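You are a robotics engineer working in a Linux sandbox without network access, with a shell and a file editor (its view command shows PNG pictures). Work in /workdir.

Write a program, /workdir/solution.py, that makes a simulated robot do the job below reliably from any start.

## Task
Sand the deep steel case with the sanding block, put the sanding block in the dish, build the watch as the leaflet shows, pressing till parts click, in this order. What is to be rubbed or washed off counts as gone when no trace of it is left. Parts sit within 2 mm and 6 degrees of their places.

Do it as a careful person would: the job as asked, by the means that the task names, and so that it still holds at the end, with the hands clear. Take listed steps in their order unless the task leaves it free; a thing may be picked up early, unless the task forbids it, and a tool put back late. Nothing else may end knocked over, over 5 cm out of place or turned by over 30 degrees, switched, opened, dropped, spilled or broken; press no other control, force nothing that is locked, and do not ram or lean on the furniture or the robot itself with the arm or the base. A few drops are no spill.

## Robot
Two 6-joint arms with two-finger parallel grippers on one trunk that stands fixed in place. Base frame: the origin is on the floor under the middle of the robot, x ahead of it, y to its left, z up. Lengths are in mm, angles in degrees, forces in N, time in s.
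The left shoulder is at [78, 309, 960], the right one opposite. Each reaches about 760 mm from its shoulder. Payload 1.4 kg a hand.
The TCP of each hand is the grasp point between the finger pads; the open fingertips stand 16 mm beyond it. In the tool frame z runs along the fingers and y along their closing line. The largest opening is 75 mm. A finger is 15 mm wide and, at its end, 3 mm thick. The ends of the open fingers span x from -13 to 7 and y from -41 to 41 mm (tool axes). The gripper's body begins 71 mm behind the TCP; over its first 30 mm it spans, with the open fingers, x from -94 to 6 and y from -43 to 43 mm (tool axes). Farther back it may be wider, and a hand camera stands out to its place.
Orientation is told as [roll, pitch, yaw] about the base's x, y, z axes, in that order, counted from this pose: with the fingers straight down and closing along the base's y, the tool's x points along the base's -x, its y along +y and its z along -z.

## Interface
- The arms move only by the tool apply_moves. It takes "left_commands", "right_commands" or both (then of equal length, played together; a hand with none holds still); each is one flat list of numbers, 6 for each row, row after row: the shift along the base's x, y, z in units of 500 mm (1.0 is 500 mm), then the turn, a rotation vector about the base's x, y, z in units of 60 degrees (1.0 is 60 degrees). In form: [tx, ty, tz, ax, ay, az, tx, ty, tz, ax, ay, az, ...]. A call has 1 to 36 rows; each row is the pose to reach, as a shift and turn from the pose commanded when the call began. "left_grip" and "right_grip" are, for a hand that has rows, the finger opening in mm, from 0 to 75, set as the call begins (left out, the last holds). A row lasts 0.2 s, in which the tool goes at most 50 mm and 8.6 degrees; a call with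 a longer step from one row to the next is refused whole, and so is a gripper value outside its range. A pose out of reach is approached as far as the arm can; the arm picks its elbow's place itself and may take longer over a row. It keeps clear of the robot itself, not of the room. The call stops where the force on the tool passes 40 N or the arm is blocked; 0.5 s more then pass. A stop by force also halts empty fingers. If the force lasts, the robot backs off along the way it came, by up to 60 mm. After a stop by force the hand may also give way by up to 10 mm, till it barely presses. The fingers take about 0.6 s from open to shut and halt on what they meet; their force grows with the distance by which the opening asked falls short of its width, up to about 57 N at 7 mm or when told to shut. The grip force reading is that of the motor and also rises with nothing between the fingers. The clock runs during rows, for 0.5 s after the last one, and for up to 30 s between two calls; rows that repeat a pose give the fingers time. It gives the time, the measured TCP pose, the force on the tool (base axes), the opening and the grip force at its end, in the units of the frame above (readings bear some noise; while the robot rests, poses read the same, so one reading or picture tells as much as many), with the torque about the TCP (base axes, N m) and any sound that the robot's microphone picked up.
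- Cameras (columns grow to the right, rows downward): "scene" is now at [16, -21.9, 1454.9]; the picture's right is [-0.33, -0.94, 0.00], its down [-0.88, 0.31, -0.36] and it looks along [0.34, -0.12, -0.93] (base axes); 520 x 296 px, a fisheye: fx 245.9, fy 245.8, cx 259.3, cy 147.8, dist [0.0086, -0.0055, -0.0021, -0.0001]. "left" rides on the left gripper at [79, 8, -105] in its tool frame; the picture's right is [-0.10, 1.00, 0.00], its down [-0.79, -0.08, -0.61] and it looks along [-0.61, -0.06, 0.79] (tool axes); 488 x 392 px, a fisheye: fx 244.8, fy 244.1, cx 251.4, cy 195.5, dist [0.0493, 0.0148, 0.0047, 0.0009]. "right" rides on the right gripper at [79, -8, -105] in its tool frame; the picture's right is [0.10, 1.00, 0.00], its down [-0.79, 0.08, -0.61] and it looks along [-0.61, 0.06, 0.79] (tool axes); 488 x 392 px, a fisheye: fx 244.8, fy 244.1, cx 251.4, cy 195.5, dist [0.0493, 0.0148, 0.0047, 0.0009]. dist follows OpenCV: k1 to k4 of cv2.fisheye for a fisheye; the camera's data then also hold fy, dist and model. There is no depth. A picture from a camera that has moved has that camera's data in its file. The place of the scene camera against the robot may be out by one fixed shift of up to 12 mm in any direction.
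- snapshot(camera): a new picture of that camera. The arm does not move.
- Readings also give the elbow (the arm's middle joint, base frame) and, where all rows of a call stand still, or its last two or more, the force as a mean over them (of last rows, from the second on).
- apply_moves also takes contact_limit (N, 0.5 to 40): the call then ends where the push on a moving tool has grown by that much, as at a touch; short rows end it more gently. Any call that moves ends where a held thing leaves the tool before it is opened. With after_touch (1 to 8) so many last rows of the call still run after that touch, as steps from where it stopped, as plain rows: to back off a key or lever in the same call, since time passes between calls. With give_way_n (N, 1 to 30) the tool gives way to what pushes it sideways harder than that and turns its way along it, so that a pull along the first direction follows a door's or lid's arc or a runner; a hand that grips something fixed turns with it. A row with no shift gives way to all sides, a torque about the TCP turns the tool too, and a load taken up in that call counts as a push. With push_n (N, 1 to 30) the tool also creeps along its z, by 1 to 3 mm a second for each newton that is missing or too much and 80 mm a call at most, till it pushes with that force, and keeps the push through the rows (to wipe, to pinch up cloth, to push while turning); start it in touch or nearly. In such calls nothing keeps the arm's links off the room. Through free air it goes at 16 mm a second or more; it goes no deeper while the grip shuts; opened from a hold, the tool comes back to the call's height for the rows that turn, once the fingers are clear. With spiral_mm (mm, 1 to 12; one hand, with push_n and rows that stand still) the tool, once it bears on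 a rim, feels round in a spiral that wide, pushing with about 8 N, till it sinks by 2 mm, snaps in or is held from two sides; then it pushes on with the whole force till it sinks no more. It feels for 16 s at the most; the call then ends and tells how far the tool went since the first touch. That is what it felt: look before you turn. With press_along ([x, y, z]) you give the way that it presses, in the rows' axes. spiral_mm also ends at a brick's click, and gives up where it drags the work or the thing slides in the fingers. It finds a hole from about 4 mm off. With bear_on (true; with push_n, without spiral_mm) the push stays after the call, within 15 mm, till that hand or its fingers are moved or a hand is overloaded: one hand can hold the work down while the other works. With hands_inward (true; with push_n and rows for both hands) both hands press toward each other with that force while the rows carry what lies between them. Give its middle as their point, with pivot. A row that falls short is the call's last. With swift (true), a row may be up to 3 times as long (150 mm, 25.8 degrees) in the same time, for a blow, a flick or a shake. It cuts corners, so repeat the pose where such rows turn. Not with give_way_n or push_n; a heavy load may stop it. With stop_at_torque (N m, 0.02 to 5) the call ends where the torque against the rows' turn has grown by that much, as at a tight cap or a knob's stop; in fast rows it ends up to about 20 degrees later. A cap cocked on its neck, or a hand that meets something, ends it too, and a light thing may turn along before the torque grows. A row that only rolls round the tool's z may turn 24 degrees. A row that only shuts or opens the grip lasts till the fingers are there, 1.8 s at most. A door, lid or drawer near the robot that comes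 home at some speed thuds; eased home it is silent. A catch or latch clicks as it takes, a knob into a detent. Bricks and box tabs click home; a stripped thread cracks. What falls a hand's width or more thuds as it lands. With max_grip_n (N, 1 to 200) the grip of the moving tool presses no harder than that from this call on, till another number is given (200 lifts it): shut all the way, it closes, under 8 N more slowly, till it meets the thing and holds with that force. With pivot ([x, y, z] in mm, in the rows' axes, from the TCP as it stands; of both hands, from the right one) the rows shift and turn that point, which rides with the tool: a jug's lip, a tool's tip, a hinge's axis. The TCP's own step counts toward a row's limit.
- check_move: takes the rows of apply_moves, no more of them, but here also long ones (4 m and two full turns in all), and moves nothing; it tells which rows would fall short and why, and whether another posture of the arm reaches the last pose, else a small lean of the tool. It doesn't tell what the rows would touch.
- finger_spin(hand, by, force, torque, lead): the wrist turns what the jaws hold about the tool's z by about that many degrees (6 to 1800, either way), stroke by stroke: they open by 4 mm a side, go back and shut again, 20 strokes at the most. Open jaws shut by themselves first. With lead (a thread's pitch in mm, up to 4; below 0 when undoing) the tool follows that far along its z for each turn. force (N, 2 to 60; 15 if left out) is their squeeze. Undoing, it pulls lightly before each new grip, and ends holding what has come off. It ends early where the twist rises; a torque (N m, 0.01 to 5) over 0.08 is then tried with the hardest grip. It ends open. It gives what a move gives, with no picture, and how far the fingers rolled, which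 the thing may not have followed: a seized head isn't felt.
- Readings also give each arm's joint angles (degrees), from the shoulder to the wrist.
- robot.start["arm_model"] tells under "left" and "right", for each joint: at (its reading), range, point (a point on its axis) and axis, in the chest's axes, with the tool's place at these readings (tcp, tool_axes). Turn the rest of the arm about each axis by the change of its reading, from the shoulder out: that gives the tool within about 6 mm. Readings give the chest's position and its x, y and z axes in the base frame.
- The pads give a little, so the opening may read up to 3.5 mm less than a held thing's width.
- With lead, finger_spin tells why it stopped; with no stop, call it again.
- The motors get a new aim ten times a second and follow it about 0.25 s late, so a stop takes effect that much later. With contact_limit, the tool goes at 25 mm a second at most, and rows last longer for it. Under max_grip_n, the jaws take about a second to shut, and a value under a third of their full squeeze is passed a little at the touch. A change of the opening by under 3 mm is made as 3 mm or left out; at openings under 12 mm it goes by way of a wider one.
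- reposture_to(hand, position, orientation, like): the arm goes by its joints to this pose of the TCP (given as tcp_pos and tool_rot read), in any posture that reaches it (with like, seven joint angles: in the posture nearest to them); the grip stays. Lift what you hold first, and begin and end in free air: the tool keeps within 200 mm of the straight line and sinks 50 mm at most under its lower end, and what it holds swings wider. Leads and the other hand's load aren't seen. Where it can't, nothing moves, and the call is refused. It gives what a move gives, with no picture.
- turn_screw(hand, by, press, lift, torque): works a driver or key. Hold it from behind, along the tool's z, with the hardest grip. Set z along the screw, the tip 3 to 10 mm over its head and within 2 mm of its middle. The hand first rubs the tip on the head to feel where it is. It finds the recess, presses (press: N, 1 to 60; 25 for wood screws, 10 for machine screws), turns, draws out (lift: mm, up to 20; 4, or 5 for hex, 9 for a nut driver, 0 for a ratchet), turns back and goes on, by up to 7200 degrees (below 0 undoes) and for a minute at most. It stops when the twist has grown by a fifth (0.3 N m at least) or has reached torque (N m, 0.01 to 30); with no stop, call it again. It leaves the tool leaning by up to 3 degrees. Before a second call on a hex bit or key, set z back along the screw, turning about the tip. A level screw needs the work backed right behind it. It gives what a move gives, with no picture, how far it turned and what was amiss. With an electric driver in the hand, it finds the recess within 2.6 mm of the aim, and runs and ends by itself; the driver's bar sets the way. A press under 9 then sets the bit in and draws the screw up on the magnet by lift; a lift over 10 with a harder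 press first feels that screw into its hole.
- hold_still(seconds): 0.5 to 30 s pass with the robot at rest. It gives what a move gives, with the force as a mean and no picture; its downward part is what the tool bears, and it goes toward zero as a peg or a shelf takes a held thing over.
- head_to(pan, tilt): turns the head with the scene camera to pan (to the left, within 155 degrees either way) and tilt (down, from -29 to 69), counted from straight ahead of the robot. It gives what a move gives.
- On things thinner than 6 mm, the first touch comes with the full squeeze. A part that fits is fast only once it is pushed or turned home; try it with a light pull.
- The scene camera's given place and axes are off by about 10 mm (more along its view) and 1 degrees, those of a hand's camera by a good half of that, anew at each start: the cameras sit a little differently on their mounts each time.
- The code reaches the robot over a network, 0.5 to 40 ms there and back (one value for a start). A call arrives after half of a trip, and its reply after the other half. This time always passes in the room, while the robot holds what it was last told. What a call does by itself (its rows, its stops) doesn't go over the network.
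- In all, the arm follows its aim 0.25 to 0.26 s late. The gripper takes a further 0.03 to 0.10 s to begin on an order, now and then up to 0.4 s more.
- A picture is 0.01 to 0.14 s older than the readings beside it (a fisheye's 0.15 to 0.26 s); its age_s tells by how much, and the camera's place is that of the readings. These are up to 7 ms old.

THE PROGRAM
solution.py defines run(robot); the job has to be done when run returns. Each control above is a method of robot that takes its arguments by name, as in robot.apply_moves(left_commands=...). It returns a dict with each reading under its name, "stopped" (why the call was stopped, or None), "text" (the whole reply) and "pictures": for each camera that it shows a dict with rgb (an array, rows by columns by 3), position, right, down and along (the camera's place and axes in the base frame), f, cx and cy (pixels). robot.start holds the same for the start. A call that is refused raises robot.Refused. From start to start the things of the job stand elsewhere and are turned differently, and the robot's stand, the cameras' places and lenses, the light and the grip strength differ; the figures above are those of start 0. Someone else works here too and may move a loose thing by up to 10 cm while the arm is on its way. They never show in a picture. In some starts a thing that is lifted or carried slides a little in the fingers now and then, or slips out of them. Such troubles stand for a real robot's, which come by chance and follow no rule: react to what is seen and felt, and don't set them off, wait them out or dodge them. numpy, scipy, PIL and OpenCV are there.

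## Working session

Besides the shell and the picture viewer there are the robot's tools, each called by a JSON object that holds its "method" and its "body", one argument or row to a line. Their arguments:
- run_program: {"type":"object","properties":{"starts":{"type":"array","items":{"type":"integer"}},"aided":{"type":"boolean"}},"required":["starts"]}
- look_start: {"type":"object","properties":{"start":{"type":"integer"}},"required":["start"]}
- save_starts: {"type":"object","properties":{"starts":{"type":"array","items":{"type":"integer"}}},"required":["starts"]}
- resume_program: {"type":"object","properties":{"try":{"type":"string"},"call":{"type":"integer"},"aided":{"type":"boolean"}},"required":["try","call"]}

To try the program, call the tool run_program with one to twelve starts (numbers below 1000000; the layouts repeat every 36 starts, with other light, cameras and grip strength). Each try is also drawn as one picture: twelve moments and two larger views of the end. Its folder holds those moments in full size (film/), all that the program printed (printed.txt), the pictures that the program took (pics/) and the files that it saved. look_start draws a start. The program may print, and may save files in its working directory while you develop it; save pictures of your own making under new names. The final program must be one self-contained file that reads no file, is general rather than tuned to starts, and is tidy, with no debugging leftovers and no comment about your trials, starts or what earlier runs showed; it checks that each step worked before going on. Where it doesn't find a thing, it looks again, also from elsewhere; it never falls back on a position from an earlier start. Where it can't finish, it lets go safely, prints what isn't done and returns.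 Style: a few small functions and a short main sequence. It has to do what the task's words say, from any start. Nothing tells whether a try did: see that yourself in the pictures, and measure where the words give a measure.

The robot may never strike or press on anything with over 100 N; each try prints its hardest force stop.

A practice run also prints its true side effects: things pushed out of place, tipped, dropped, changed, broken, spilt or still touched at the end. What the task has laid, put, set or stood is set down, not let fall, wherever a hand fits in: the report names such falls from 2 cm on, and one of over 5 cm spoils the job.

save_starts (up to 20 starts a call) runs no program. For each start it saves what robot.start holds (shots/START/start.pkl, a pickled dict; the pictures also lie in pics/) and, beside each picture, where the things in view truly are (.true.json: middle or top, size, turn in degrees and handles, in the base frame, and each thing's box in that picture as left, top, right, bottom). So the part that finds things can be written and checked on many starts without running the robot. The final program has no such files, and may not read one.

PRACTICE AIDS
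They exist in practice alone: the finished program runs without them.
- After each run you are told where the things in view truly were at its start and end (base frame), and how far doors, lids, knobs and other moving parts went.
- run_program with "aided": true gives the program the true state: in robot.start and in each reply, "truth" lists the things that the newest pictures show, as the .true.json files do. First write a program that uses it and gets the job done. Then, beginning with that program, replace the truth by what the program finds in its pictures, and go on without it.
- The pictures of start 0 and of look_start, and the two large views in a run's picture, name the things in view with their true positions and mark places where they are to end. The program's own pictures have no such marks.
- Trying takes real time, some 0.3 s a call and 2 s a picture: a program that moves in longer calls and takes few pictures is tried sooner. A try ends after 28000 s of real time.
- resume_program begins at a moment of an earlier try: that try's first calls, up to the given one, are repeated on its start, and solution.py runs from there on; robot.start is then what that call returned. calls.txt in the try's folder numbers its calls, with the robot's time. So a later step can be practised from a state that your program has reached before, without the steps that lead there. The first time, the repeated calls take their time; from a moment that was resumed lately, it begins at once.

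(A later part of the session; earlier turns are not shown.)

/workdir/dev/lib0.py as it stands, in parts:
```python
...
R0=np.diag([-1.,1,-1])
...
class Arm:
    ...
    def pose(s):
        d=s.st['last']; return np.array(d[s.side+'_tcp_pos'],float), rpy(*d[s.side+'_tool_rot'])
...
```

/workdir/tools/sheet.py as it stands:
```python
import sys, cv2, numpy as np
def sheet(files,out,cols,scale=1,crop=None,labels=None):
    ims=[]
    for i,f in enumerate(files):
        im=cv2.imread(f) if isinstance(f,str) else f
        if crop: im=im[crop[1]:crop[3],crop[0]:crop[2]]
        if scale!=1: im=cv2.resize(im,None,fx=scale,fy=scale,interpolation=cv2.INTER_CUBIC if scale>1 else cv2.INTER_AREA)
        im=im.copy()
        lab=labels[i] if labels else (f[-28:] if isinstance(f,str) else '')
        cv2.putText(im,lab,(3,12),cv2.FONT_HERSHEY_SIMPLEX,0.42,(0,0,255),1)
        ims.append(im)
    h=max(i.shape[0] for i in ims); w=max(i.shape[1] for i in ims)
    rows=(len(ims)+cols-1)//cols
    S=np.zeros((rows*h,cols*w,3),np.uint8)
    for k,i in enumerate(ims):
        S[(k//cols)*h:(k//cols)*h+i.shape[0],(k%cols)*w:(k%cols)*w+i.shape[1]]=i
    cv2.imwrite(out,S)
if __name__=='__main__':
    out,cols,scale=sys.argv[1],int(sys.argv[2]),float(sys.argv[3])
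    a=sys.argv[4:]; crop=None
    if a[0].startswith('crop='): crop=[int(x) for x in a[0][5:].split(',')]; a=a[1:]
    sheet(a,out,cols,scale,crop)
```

```bash
cd /workdir; ls runs/004_start24; cut -c1-100 runs/004_start24/printed.txt | awk 'NR%2==0' | head -50; cat > tools/ld.py <<'E'
import pickle,cv2,numpy as np,sys
sys.path.insert(0,'/workdir/tools'); sys.path.insert(0,'/workdir/dev')
from sheet import sheet
def load(run): 
    import glob
    return pickle.load(open(glob.glob(f'/workdir/runs/{run:03d}_*/log.pkl')[0],'rb'))
def up(e): return np.ascontiguousarray(e['pic']['rgb'][::-1,::-1,::-1])
E
python3 - <<'E'
import sys; sys.path.insert(0,'tools')
from ld import *
L=load(4)
print([(i,e['tag']) for i,e in enumerate(L)])
idx=[i for i,e in enumerate(L) if e['tag']=='fingers']+[0,3,5]
sheet([up(L[i]) for i in idx],'v/a.png',3,1.2,labels=[str(i) for i in idx])
E
```

```text
calls.txt
film
film.png
log.pkl
pics
printed.txt
solution.py
left go [350 250 950] err [-0.1  0.3  1.5] [-0.1 -0.2  0.1] F [1.1, -1.1, 2.2] w 74.9 0.1 None t 3.3
left go [350. 250. 950.] err [-0.1  0.1  1.2] [-0.1 -0.2  0.1] F [0.1, 0.5, 1.6] w 60.1 0.0 None t 8
left go [350. 250. 950.] err [ 0.1 -0.1  1.1] [-0.1 -0.2  0.1] F [1.1, -0.5, -0.4] w 29.9 0.0 None t
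left go [350. 250. 950.] err [-0.3  0.   0.6] [ 0.  -0.1  0.1] F [-0.9, 0.4, 1.1] w 0.0 40.4 None t 
left go [350. 250. 980.] err [ 0.3 -0.5 -2.3] [0.  0.1 0. ] F [-4.3, 1.0, -2.5] w 74.9 0.1 None t 30
left go [462.5 100.  904.8] err [1.7 0.5 4.2] [-0.5 -0.6  0.1] F [-5.1, 2.4, -1.8] w 74.9 0.0 None t
left go [489.4 100.  840.4] err [ 0.8 -1.   1.9] [-0.4 -0.4  0.2] F [-0.8, 0.2, -0.2] w 74.9 0.0 Non
left go [524.6 100.  830.4] err [-31.7   0.8  11.9] [-0.1 -8.9  0.3] F [0.5, 0.6, -0.8] w 74.9 0.2 N
left go [484.3  87.7 840.4] err [-32.5   3.3   9. ] [-6.1 -6.   0.1] F [-1.1, 0.4, -2.3] w 74.9 0.1 
left go [472.   86.4 849.6] err [-31.1   2.4   9.8] [-8.7  0.4  0.2] F [-1.5, 1.9, -1.7] w 74.9 0.1 
left go [465.2  88.2 849.6] err [-31.2   1.7   8.6] [-7.3  4.6  0.3] F [3.8, -1.7, -0.3] w 74.9 0.0 
left go [472.  113.3 914. ] err [-31.5   2.9  10.4] [-8.6  0.8 -0.2] F [0.2, 0.1, -1.4] w 74.9 0.1 N
left go [484.3 112.3 840.4] err [-33.4   1.3   8.8] [ 6.1 -5.9 -0.3] F [0.3, 0.5, -2.4] w 74.9 0.1 N
left go [476.6 112.8 849.6] err [-32.2   2.2  11.3] [ 8.2 -3.1 -0.1] F [-0.1, -0.3, -2.9] w 74.9 0.0
left go [467.1 100.  851.1] err [-30.7   2.7  12. ] [ 0.1 -8.5  0.2] F [-1.3, -0.1, -2.4] w 74.9 0.1
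left go [442.  117.3 839.8] err [-31.5   1.5  12.2] [-4.6 -7.5  0.2] F [0.2, 0.1, -2.6] w 74.9 0.1 N
left go [463.6 100.  836.5] err [-31.3   2.7  11. ] [-0.1 -8.8 -0.5] F [1.9, -0.5, -1.5] w 74.9 0.1 
left go [450.2 137.7 844.4] err [-31.5   3.   11.8] [-7.6 -4.3  0.1] F [0.4, -1.3, -3.5] w 74.9 0.0 
left go [434.3  78.2 844.4] err [-32.2   3.   10.6] [ 4.3 -7.5 -0.2] F [-0.5, 2.2, -2.0] w 74.9 0.0 
left go [500.6 170.  834. ] err [-31.4   3.    9.2] [ 0.1 -8.5  0.1] F [-0.1, -0.2, -2.1] w 74.9 0.0
left go [500.6  20.  834. ] err [-33.4   3.1  10.1] [-0.  -8.4 -0.2] F [0.5, -1.2, -1.2] w 74.9 0.0 
left go [472.  165.6 851.1] err [-31.7   1.7   8.7] [-8.5  0.5  0.4] F [0.0, -1.1, -2.5] w 74.9 0.0 
left go [472.   15.6 881.1] err [-30.6   1.3   9.8] [-8.8  0.6  0.1] F [-0.9, 0.0, -1.2] w 74.9 0.0 
left go [364.5 285.  865.8] err [-31.1   1.6  13.2] [-0.5 -8.8 -0.1] F [4.2, -0.4, -0.3] w 74.9 0.0 
left go [401.5 285.  815.7] err [-33.3   1.9  13.8] [-0.5 -9.   0.1] F [0.0, 0.2, 1.1] w 74.9 0.1 No
left go [392.4 266.6 820.4] err [-30.5   3.3  14.1] [-6.3 -6.   0.3] F [3.4, -0.8, -0.2] w 74.9 0.1 
left go [374.  259.  820.4] err [-30.8   2.9  12.9] [-8.8  0.2  0.6] F [1.5, -0.5, -0.6] w 74.9 0.0 
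left go [392.4 303.4 820.4] err [-30.8   1.9  13.8] [ 5.7 -6.4 -0.1] F [-1.4, -0.2, -1.7] w 74.9 0.0
left go [374.  311.  820.4] err [-31.7   1.3  13.2] [ 8.7 -0.1 -0.2] F [4.6, -0.6, -0.5] w 74.9 0.0 
left go [333.6 285.  811.2] err [-25.1   6.3  18.7] [-3.6 -4.2 14.5] F [0.8, 0.3, 0.3] w 74.9 0.0 No
left go [353.8 250.  811.2] err [-25.9   6.7  18.9] [ 1.9 -5.1 14.3] F [-1.9, 2.6, -0.5] w 74.9 0.2 
left go [353.8 320.  811.2] err [-25.6   5.1  18.8] [-5.7  1.  14.4] F [-3.7, -2.9, 0.2] w 74.9 0.0 
left go [347.2 285.  805.1] err [-23.1  14.1  27.1] [-5.1 -2.   0.6] F [-0.2, 0.6, 0.0] w 74.9 0.0 N
left go [362.6 115.  802.6] err [-21.2  16.4 -25.2] [-3.1 -2.4  4. ] F [-3.6, 1.8, 3.3] w 74.9 0.1 N
left go [336.9 122.  802.5] err [-23.8  13.4 -31.1] [-4.8  1.2  1.6] F [1.0, -1.0, -0.6] w 74.9 0.0 
right go [ 400.    54.8 1007.3] err [-0.4 -2.  -0.4] [-0.  -0.2 -0.3] F [-5.6, -2.6, -1.1] w 74.9 0.
left go [400 120 930] err [-23.5  12.4 -29.9] [-3.  -2.1  3.8] F [-1.1, -0.2, -0.2] w 0.0 37.0 None 
right go [ 400.    54.8 1007.3] err [-1.4 -0.3  1.2] [ 0.3 -0.  -0.1] F [-6.7, -3.7, -3.2] w 74.9 0.
left go [350 350 980] err [-24.9  14.6 -33.8] [-3.  -1.5  4.3] F [-1.6, -0.6, -0.7] w 74.9 0.0 None 
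right go [ 350. -150.  980.] err [ 0.5 -0.2  0.5] [ 0.2 -0.3  0. ] F [-0.7, 0.4, -1.2] w 74.9 0.1 No
right go [330.9 -25.  848. ] err [-0.5  0.1 -3.9] [-0.3  0.4  0.1] F [-0.3, 0.9, -3.4] w 74.9 0.0 No
right go [327.  -19.5 848. ] err [ 0.8 -1.1 -1.1] [-0.3  0.2 -0.2] F [0.7, 0.0, -2.7] w 74.9 0.1 Non
right go [328.8 -29.5 848. ] err [-1.1 -1.  -1.1] [-0.1  0.2  0.2] F [1.6, -0.3, -1.5] w 74.9 0.0 No
right go [287.  -38.8 830.2] err [7.9 2.  5.6] [  1.5   6.9 -12.7] F [-0.2, -0.7, -2.0] w 74.9 0.1 N
right go [ 326.9 -181.   842. ] err [7.9 2.3 6.1] [ -4.1   5.8 -12.7] F [-0.4, -1.4, -2.1] w 74.9 0.
right go [ 323.  -175.5  842. ] err [7.2 1.7 8.8] [ -6.6  -1.7 -12.9] F [0.2, -1.0, -1.3] w 74.9 0.0
right go [ 324.8 -185.5  842. ] err [7.7 1.3 7.7] [  1.8   6.7 -12.5] F [0.0, -0.5, -1.8] w 74.9 0.1
right go [ 283.  -194.8  824.2] err [ 8.5  2.3 10.5] [  1.9   8.4 -15.3] F [1.1, -0.9, -1.8] w 74.9 
right go [ 485.9 -125.   847. ] err [ 36.9  12.1 -14.6] [  0.1  -4.1 -14.5] F [-6.8, -1.5, -2.9] w 7
right go [ 482.  -119.5  847. ] err [ -2.1  -1.7 -13.5] [ -6.1  -2.  -14.7] F [4.9, 3.3, -0.6] w 74.
[(0, 'grip75'), (1, 'grip60'), (2, 'grip45'), (3, 'grip30'), (4, 'grip15'), (5, 'grip0'), (6, 'grip75'), (7, 'case'), (8, 'case'), (9, 'case'), (10, 'case'), (11, 'case'), (12, 'case'), (13, 'case'), (14, 'case'), (15, 'case'), (16, 'case'), (17, 'case'), (18, 'case'), (19, 'case'), (20, 'case'), (21, 'case'), (22, 'case'), (23, 'case'), (24, 'case'), (25, 'board'), (26, 'board'), (27, 'board'), (28, 'board'), (29, 'board'), (30, 'board'), (31, 'board'), (32, 'board'), (33, 'board'), (34, 'board'), (35, 'block'), (36, 'block'), (37, 'block'), (38, 'fingers'), (39, 'fingers'), (40, 'fingers'), (41, 'fingers'), (42, 'fingers'), (43, 'strap rest'), (44, 'strap rest'), (45, 'strap rest'),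 (46, 'strap rest'), (47, 'buckle strap'), (48, 'buckle strap'), (49, 'buckle strap'), (50, 'buckle strap'), (51, 'dish'), (52, 'dish'), (53, 'dish'), (54, 'dish'), (55, 'grip75'), (56, 'grip60'), (57, 'grip45'), (58, 'grip30'), (59, 'grip15'), (60, 'grip0'), (61, 'grip75')]
```

View /workdir/v/a.png

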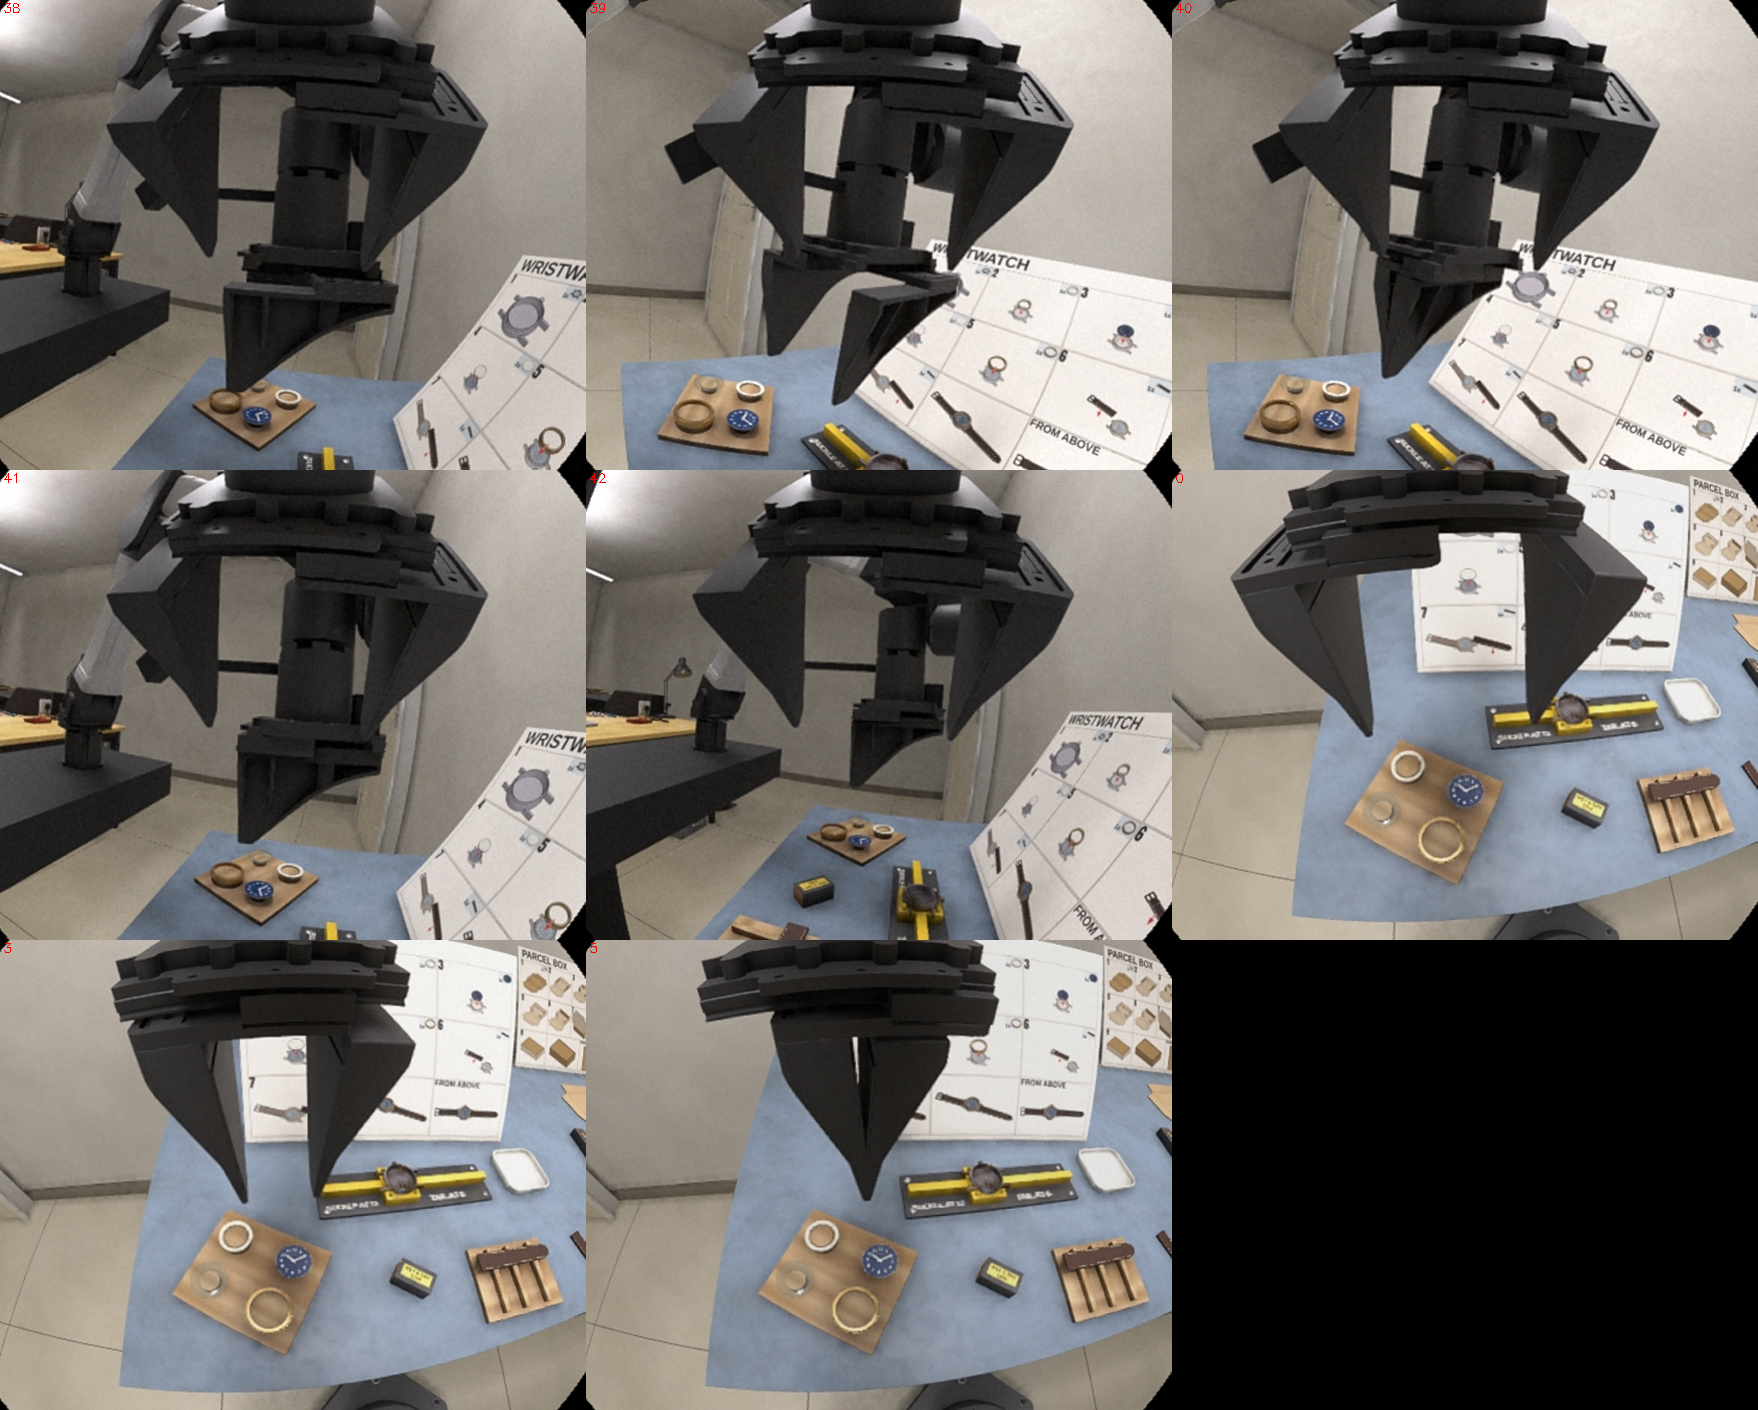

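```bash
cd /workdir; python3 - <<'E'
import sys; sys.path.insert(0,'tools')
from ld import *
L=load(4)
idx=list(range(7,25))
sheet([up(L[i])[130:] for i in idx],'v/a.png',4,0.95,labels=[str(i) for i in idx])
idx=list(range(25,38))+[43,46,47,49,50,52,54]
sheet([up(L[i])[130:] for i in idx],'v/b.png',4,0.95,labels=[str(i) for i in idx])
E
```

```text
(no output)
```

View /workdir/v/a.png

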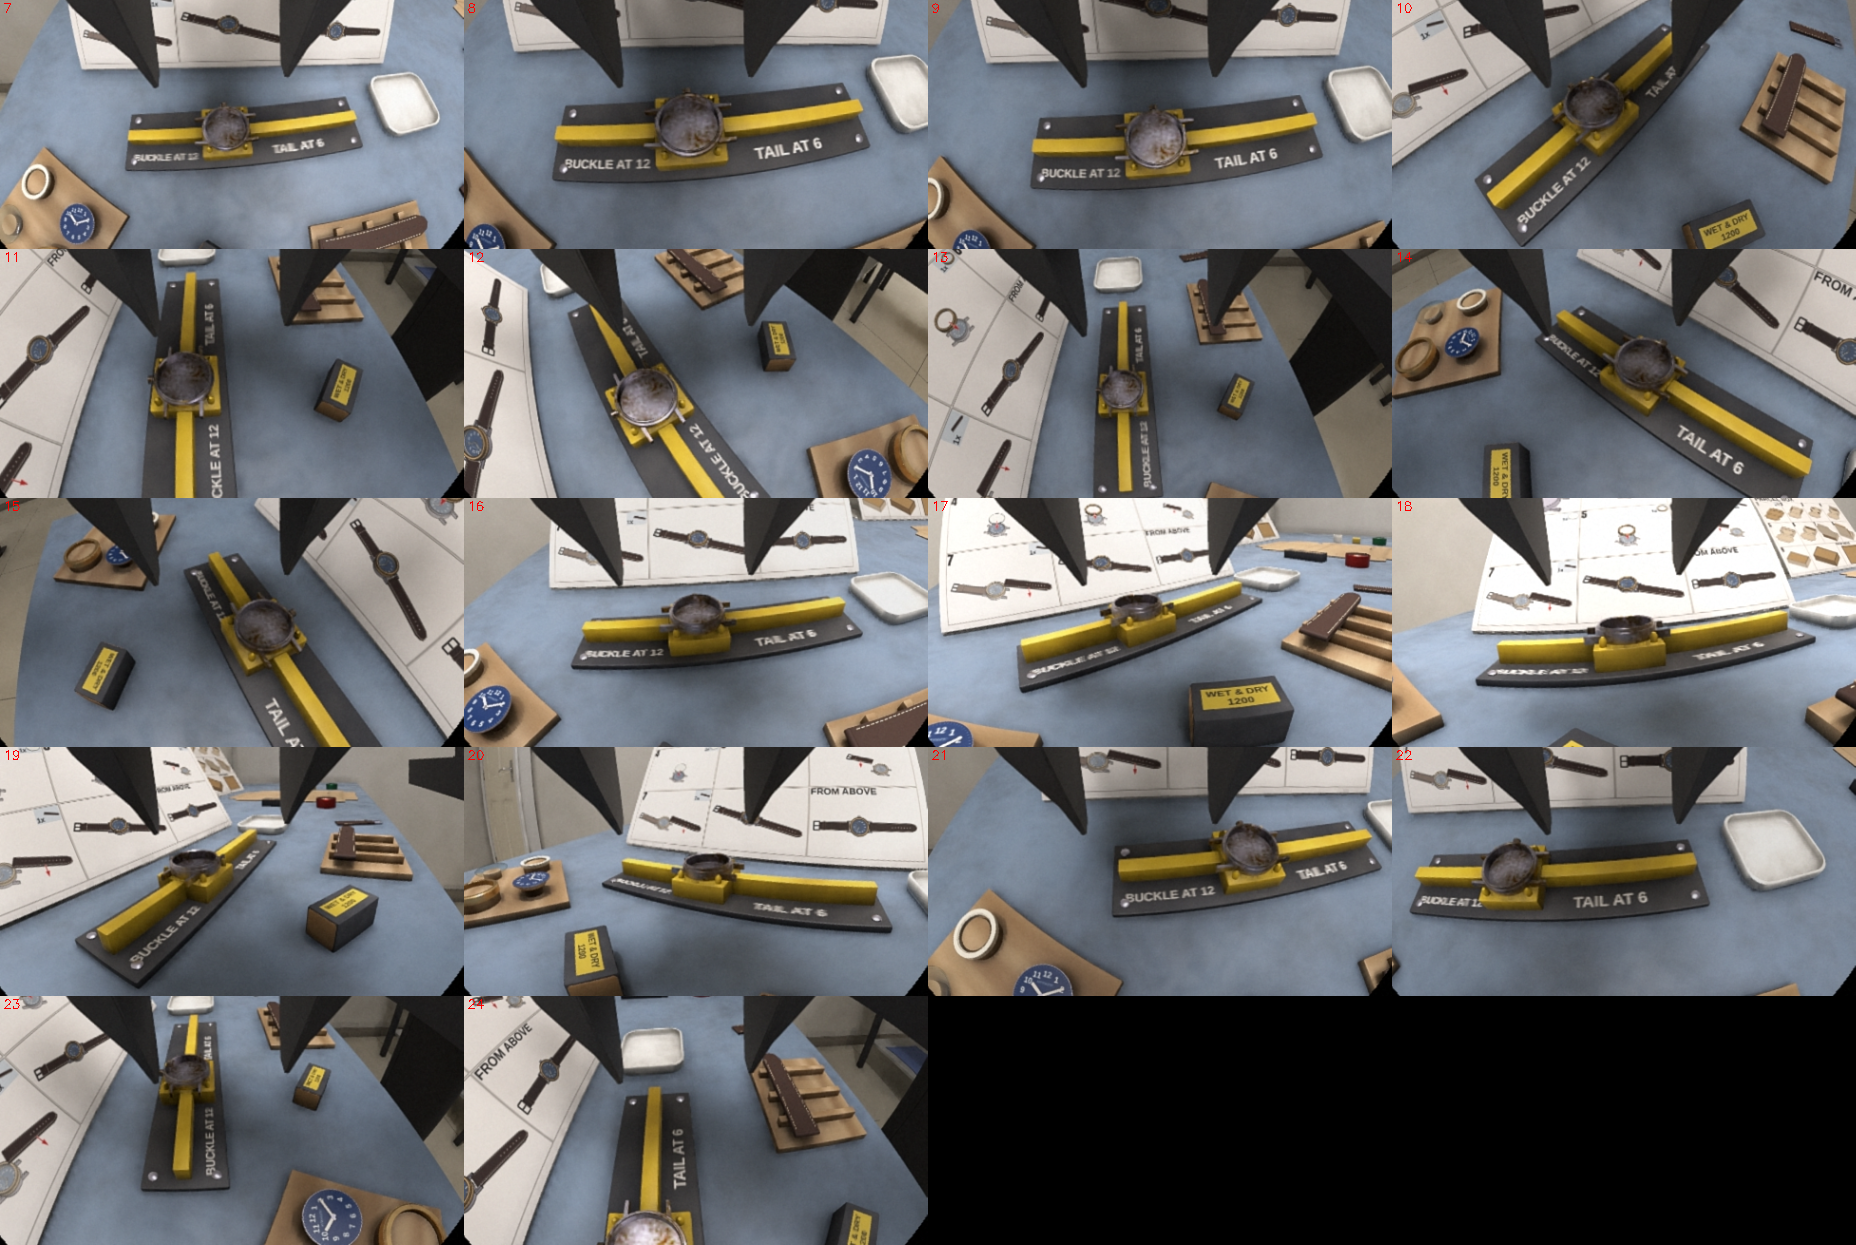

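View /workdir/v/b.png

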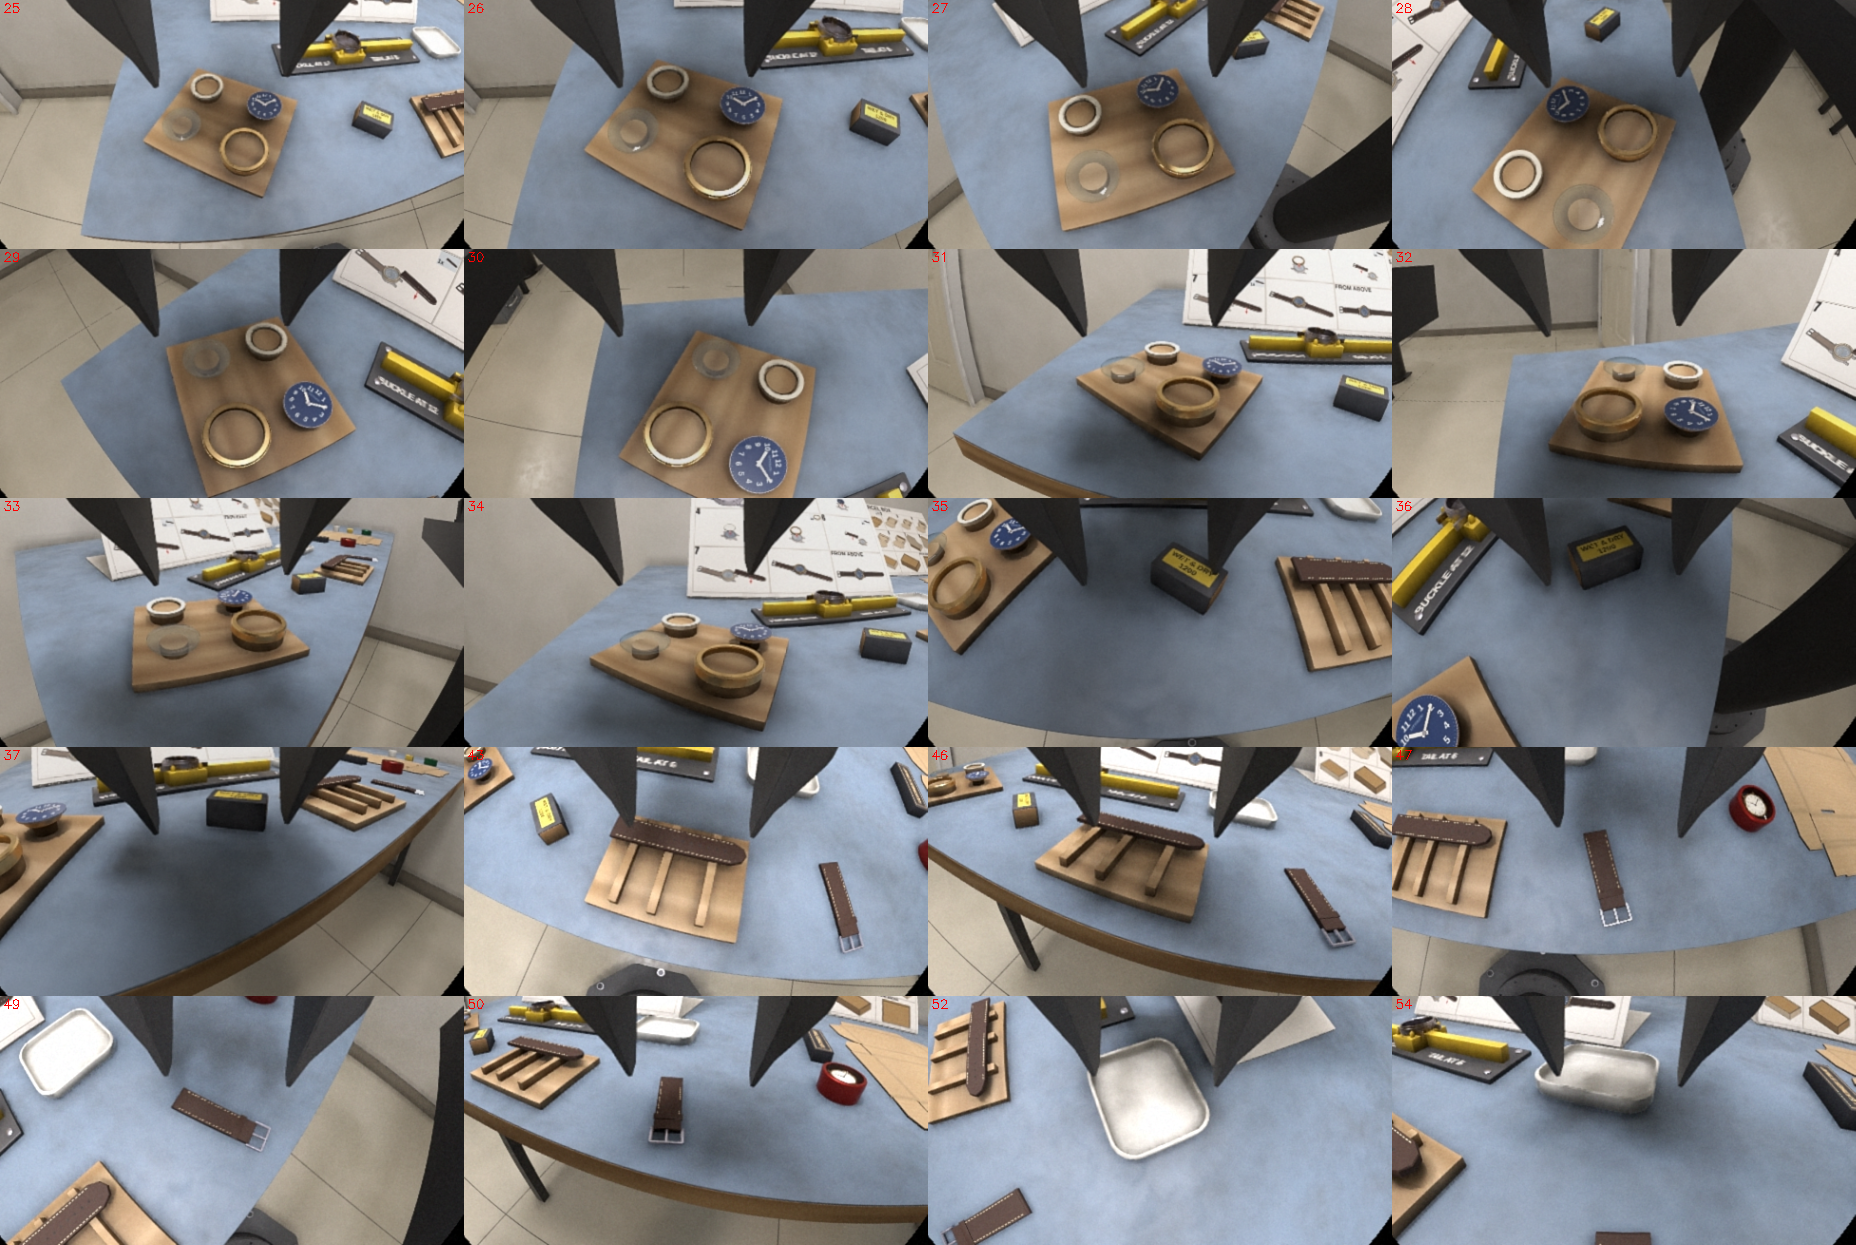

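```bash
cd /workdir
cat > dev/cam.py <<'E'
import numpy as np, cv2
from scipy.spatial.transform import Rotation as Rot
def proj_cam(pic,X):
    r=np.hypot(X[...,0],X[...,1])+1e-12; t=np.arctan2(r,X[...,2]); k=pic['dist']; t2=t*t
    s=t*(1+t2*(k[0]+t2*(k[1]+t2*(k[2]+t2*k[3]))))/r
    return np.stack([pic['cx']+pic['f']*s*X[...,0],pic['cy']+pic['fy']*s*X[...,1]],-1)
def rays(pic,uv):
    x=(uv[...,0]-pic['cx'])/pic['f']; y=(uv[...,1]-pic['cy'])/pic['fy']; d=np.hypot(x,y)+1e-12; t=d.copy(); k=pic['dist']
    for _ in range(12):
        t2=t*t; t=d/(1+t2*(k[0]+t2*(k[1]+t2*(k[2]+t2*k[3]))))
    return np.stack([np.sin(t)*x/d,np.sin(t)*y/d,np.cos(t)],-1)
def campose(pic):
    A=np.array([pic['right'],pic['down'],pic['along']]).T
    U,_,V=np.linalg.svd(A); return np.array(pic['position'],float),U@V
E
cat > dev/ba.py <<'E'
import sys; sys.path.insert(0,'tools')
from ld import *; from cam import *
from scipy.optimize import least_squares
from scipy.sparse import lil_matrix
L=load(4)
idx=[0]+list(range(7,38))
sift=cv2.SIFT_create(contrastThreshold=0.015)
F={}
g0=np.min([L[i]['pic']['rgb'].max(2) for i in idx],0); gs=np.max([L[i]['pic']['rgb'].max(2) for i in idx],0)
mask=cv2.erode((gs>125).astype(np.uint8),np.ones((9,9))); mask[270:]=0
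poses={i:campose(L[i]['pic']) for i in idx}
for i in idx:
    pic=L[i]['pic']; p,R=poses[i]
    # features on an ortho view of the table, 0.5mm/px
    xs=np.arange(230,620,.5); ys=np.arange(-200,420,.5); X,Y=np.meshgrid(xs,ys,indexing='xy')
    W=np.stack([X,Y,np.full_like(X,752)],-1); uv=proj_cam(pic,(W-p)@R).astype(np.float32)
    im=cv2.remap(pic['rgb'],uv[...,0],uv[...,1],cv2.INTER_CUBIC); m=cv2.remap(mask,uv[...,0],uv[...,1],cv2.INTER_NEAREST)
    m[np.linalg.norm(W-p,axis=-1)>330]=0
    k,d=sift.detectAndCompute(cv2.cvtColor(im,cv2.COLOR_RGB2GRAY),m)
    keep=[j for j,q in enumerate(k) if q.size<14]
    q=np.array([k[j].pt for j in keep]); W=np.c_[230+q[:,0]*.5,-200+q[:,1]*.5,np.full(len(q),752)]
    F[i]=(proj_cam(pic,(W-p)@R),d[keep],W)
bf=cv2.BFMatcher(); M=[]
for a in idx:
    for b in idx:
        if b<=a: continue
        ms=[m for m,n in bf.knnMatch(F[a][1],F[b][1],k=2) if m.distance<0.72*n.distance and np.linalg.norm(F[a][2][m.queryIdx]-F[b][2][m.trainIdx])<55]
        for m in ms: M.append((a,b,*F[a][0][m.queryIdx],*F[b][0][m.trainIdx]))
M=np.array(M); print(len(M))
ia=np.array([idx.index(a) for a in M[:,0].astype(int)]); ib=np.array([idx.index(a) for a in M[:,1].astype(int)])
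pic=L[0]['pic']; ra=rays(pic,M[:,2:4]); rb=rays(pic,M[:,4:6])
P0=np.array([poses[i][0] for i in idx]); R0=np.array([poses[i][1] for i in idx])
def cur(x):
    x=x.reshape(-1,6); return P0+x[:,:3],Rot.from_rotvec(x[:,3:],degrees=True).as_matrix()@R0
def res(x,full=False):
    P,R=cur(x); da=np.einsum('nij,nj->ni',R[ia],ra); db=np.einsum('nij,nj->ni',R[ib],rb)
    bl=P[ib]-P[ia]; n=np.cross(da,db); nn=np.linalg.norm(n,axis=1)+1e-9
    ta=np.einsum('ni,ni->n',np.cross(bl,db),n)/nn**2; X=P[ia]+ta[:,None]*da
    e=np.einsum('ni,ni->n',bl,n)/nn
    if full: return e,X
    x=x.reshape(-1,6)
    return np.r_[e/.4,((x-x.mean(0))/[4,4,4,2,2,2]).ravel(),x.mean(0)]
x=np.zeros(6*len(idx))
for fs in (10,3,1):
    x=least_squares(res,x,loss='cauchy',f_scale=fs,max_nfev=25).x
e,X=res(x,True); print(np.median(abs(e)))
print(np.round(x.reshape(-1,6),1))
g=abs(e)<.4; X=X[g]
s=(abs(X[:,0]-450)<25)&(abs(X[:,1]-100)<140)&(abs(X[:,2]-745)<12); print(s.sum(),np.percentile(X[s,2],[10,25,50,75,90]))
P,R=cur(x); pickle.dump({i:(P[k],R[k]) for k,i in enumerate(idx)},open('dev/ba4.pkl','wb'))
E
time python3 dev/ba.py
```

```text
11087
3.4724645906159905e-05
[[  64.8  -66.8 -151.6   -0.    -0.    -0. ]
 [ -49.7   82.9  -75.6   -0.    -0.     0. ]
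 [ -74.7   83.4  -11.5   -0.    -0.    -0. ]
 [ -81.8   83.2  -33.1   -0.    -0.    -0. ]
 [ -56.5   28.2   -7.9    0.    -0.    -0. ]
 [-113.5    8.4  -16.6    0.    -0.    -0. ]
 [-151.3   23.   -17.1    0.    -0.    -0. ]
 [-114.8  -17.8  -83.3   -0.    -0.    -0. ]
 [ -45.3  137.8  -12.    -0.    -0.     0. ]
 [ -69.1  161.9  -17.1   -0.    -0.    -0. ]
 [  19.4   80.6   17.3    0.    -0.     0. ]
 [  34.6    0.8   62.    -0.    -0.     0. ]
 [  35.    79.    87.3   -0.    -0.    -0. ]
 [ -25.4  -64.5   56.2   -0.    -0.    -0. ]
 [  48.6  168.1   55.7   -0.    -0.    -0. ]
 [ -39.4   11.1   -4.9    0.    -0.     0. ]
 [ -40.1  161.6   -7.2   -0.     0.    -0. ]
 [-113.4  -83.3   -0.9   -0.    -0.    -0. ]
 [-114.5   65.5   -4.6    0.    -0.    -0. ]
 [  96.1 -103.7  -66.2   -0.    -0.    -0. ]
 [  61.7 -104.2  -15.8   -0.    -0.    -0. ]
 [  34.8 -150.2  -21.3   -0.    -0.    -0. ]
 [ -15.5 -164.3  -20.    -0.    -0.    -0. ]
 [  46.6  -54.   -21.3   -0.    -0.    -0. ]
 [   1.6  -26.9  -20.3   -0.    -0.    -0. ]
 [ 152.5  -78.2   43.    -0.    -0.    -0. ]
 [  51.5   54.2   42.8   -0.    -0.    -0. ]
 [  88.6 -232.3   43.7   -0.    -0.    -0. ]
 [ 141.6 -115.6   59.5   -0.    -0.    -0. ]
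 [  77.4   52.1   26.2   -0.    -0.    -0. ]
 [  25.    -5.8   30.1   -0.    -0.    -0. ]
 [ 124.   -12.8   85.9   -0.    -0.    -0. ]]Traceback (most recent call last):
  File "/workdir/dev/ba.py", line 49, in <module>
    s=(abs(X[:,0]-450)<25)&(abs(X[:,1]-100)<140)&(abs(X[:,2]-745)<12); print(s.sum(),np.percentile(X[s,2],[10,25,50,75,90]))
                                                                                     ~~~~~~~~~~~~~^^^^^^^^^^^^^^^^^^^^^^^^^
    return _quantile_unchecked(
        a, q, axis, out, overwrite_input, method, keepdims, weights)
    return _ureduce(a,
                    func=_quantile_ureduce_func,
    ...<5 lines>...
                    overwrite_input=overwrite_input,
                    method=method)
    r = func(a, **kwargs)
    result = _quantile(arr,
                       quantiles=q,
    ...<2 lines>...
                       out=out,
                       weights=wgt)
    slices_having_nans = np.isnan(arr[-1, ...])
                                  ~~~^^^^^^^^^
IndexError: index -1 is out of bounds for axis 0 with size 0

real	0m39.626s
user	0m56.431s
sys	0m1.008s
```

```bash
cd /workdir; python3 - <<'E'
s=open('dev/ba.py').read()
s=s.replace("""    return np.r_[e/.4,""","""    e=e/np.maximum(np.linalg.norm(bl,axis=1),1)*nn/np.maximum(nn,.05)*1.0
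    m=np.cross(bl,da); m/=np.linalg.norm(m,axis=1)[:,None]+1e-9; m2=np.cross(bl,db); m2/=np.linalg.norm(m2,axis=1)[:,None]+1e-9
    e1=np.einsum('ni,ni->n',m,db); e2=np.einsum('ni,ni->n',m2,da); e=np.where(abs(e1)<abs(e2),e1,-e2)*245/.4
    e=np.sign(e)*fs*np.sqrt(np.log1p((e/fs)**2))*.5
    return np.r_[e,""")
s=s.replace("loss='cauchy',f_scale=fs,max_nfev=25","max_nfev=20").replace("(10,3,1)","(20,6,2,1)")
open('dev/ba.py','w').write(s)
E
time python3 dev/ba.py
```

```text
11087
0.17160418963131532
[[-0.3  0.   3.6  1.1  0.4 -0.1]
 [-0.1 -2.8 -0.2  0.6  0.2  0.3]
 [-0.7 -5.7 -1.2  0.7  0.4  0.2]
 [-0.4 -5.5 -1.6  0.7  0.4  0.1]
 [-2.5 -2.1  0.9  0.8  0.6  0.7]
 [-3.5  0.4  1.2  0.8  0.3  0.6]
 [-2.4  2.8  1.   0.7  0.2  0.5]
 [-1.5  1.1  1.4  0.5  0.5  0.3]
 [ 1.6 -2.7 -0.9  0.3  0.5  0.2]
 [ 3.3  0.2 -1.4  0.2  0.5  0.4]
 [ 0.9 -1.2  0.9 -0.3  0.5  0.8]
 [-1.8 -3.9  1.7 -0.3  1.3  1. ]
 [ 1.4 -0.9  2.3 -1.1  0.7  0.4]
 [-3.8 -3.6  0.6  0.1  1.7  0.9]
 [ 3.8  1.   3.3 -0.5 -0.   0.5]
 [ 0.8 -3.3 -1.3  0.3  0.7  0.4]
 [ 0.7 -5.   1.1  0.4  1.1  0.4]
 [-2.3 -0.3 -0.   0.8  1.   0.4]
 [-5.2 -1.2  2.   0.7  0.4  0.5]
 [ 1.1  0.5  0.9  0.4  1.1  0.6]
 [ 1.5 -1.1  1.1  0.3  1.3  0.6]
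 [-0.9  1.1  0.4  0.6  1.   0.8]
 [-2.2  4.6  0.2  0.5  0.8  0.6]
 [ 3.8  0.9 -2.6 -0.1  0.9  0.2]
 [ 2.4  1.6 -4.7  0.6  0.2  0. ]
 [ 1.4 -0.6  2.  -0.6  1.2  1.6]
 [ 4.4  6.5  1.7 -0.4 -0.4  0.1]
 [-0.   0.2 -1.8 -0.7  2.3  0.1]
 [ 1.  -2.   1.7 -1.1  1.5  1.7]
 [-0.4 11.2 -1.3 -1.1  0.2 -1.5]
 [-3.7 13.1 -8.5 -1.8 -2.3 -2.6]
 [ 3.6 -3.3 -2.5  1.6  0.6  1.5]]
4133 [747.83939954 748.2023759  748.69822825 750.64017914 751.41566221]
real	1m12.265s
user	1m36.128s
sys	0m1.171s
```

```bash
cd /workdir; cat > dev/ortho.py <<'E'
import sys; sys.path.insert(0,'tools')
from ld import *; from cam import *
def ortho(pic,pose,O,U,V,w,h,s=6,grid=10):
    a,b=np.meshgrid(np.arange(-w*s/2,w*s/2)/s,np.arange(-h*s/2,h*s/2)/s)
    W=np.array(O)+a[...,None]*np.array(U)+b[...,None]*np.array(V)
    uv=proj_cam(pic,(W-pose[0])@pose[1]).astype(np.float32)
    im=cv2.remap(pic['rgb'],uv[...,0],uv[...,1],cv2.INTER_CUBIC)[...,::-1].copy()
    im=np.clip(255*(im/255.)**0.75,0,255).astype(np.uint8)
    if grid:
        for x in range(-int(w/2)//grid*grid,int(w/2),grid):
            for y in range(-int(h/2)//grid*grid,int(h/2),grid):
                cv2.circle(im,(int((x+w/2)*s),int((y+h/2)*s)),3 if x==0 and y==0 else 1,(0,0,255),-1)
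    return im
E
python3 - <<'E'
import sys; sys.path[:0]=['tools','dev']
from ortho import *
L=load(4); B=pickle.load(open('dev/ba4.pkl','rb'))
ims=[ortho(L[i]['pic'],B[i],[472,100,z],[0,-1,0],[-1,0,0],280,80) for i,z in ((8,748),(8,764),(13,764))]
ims.append(ortho(L[18]['pic'],B[18],[450,100,760],[0,-1,0],[0,0,-1],280,60))
sheet(ims,'v/a.png',1,1,labels=['748','764','764','side'])
E
```

```text
(no output)
```

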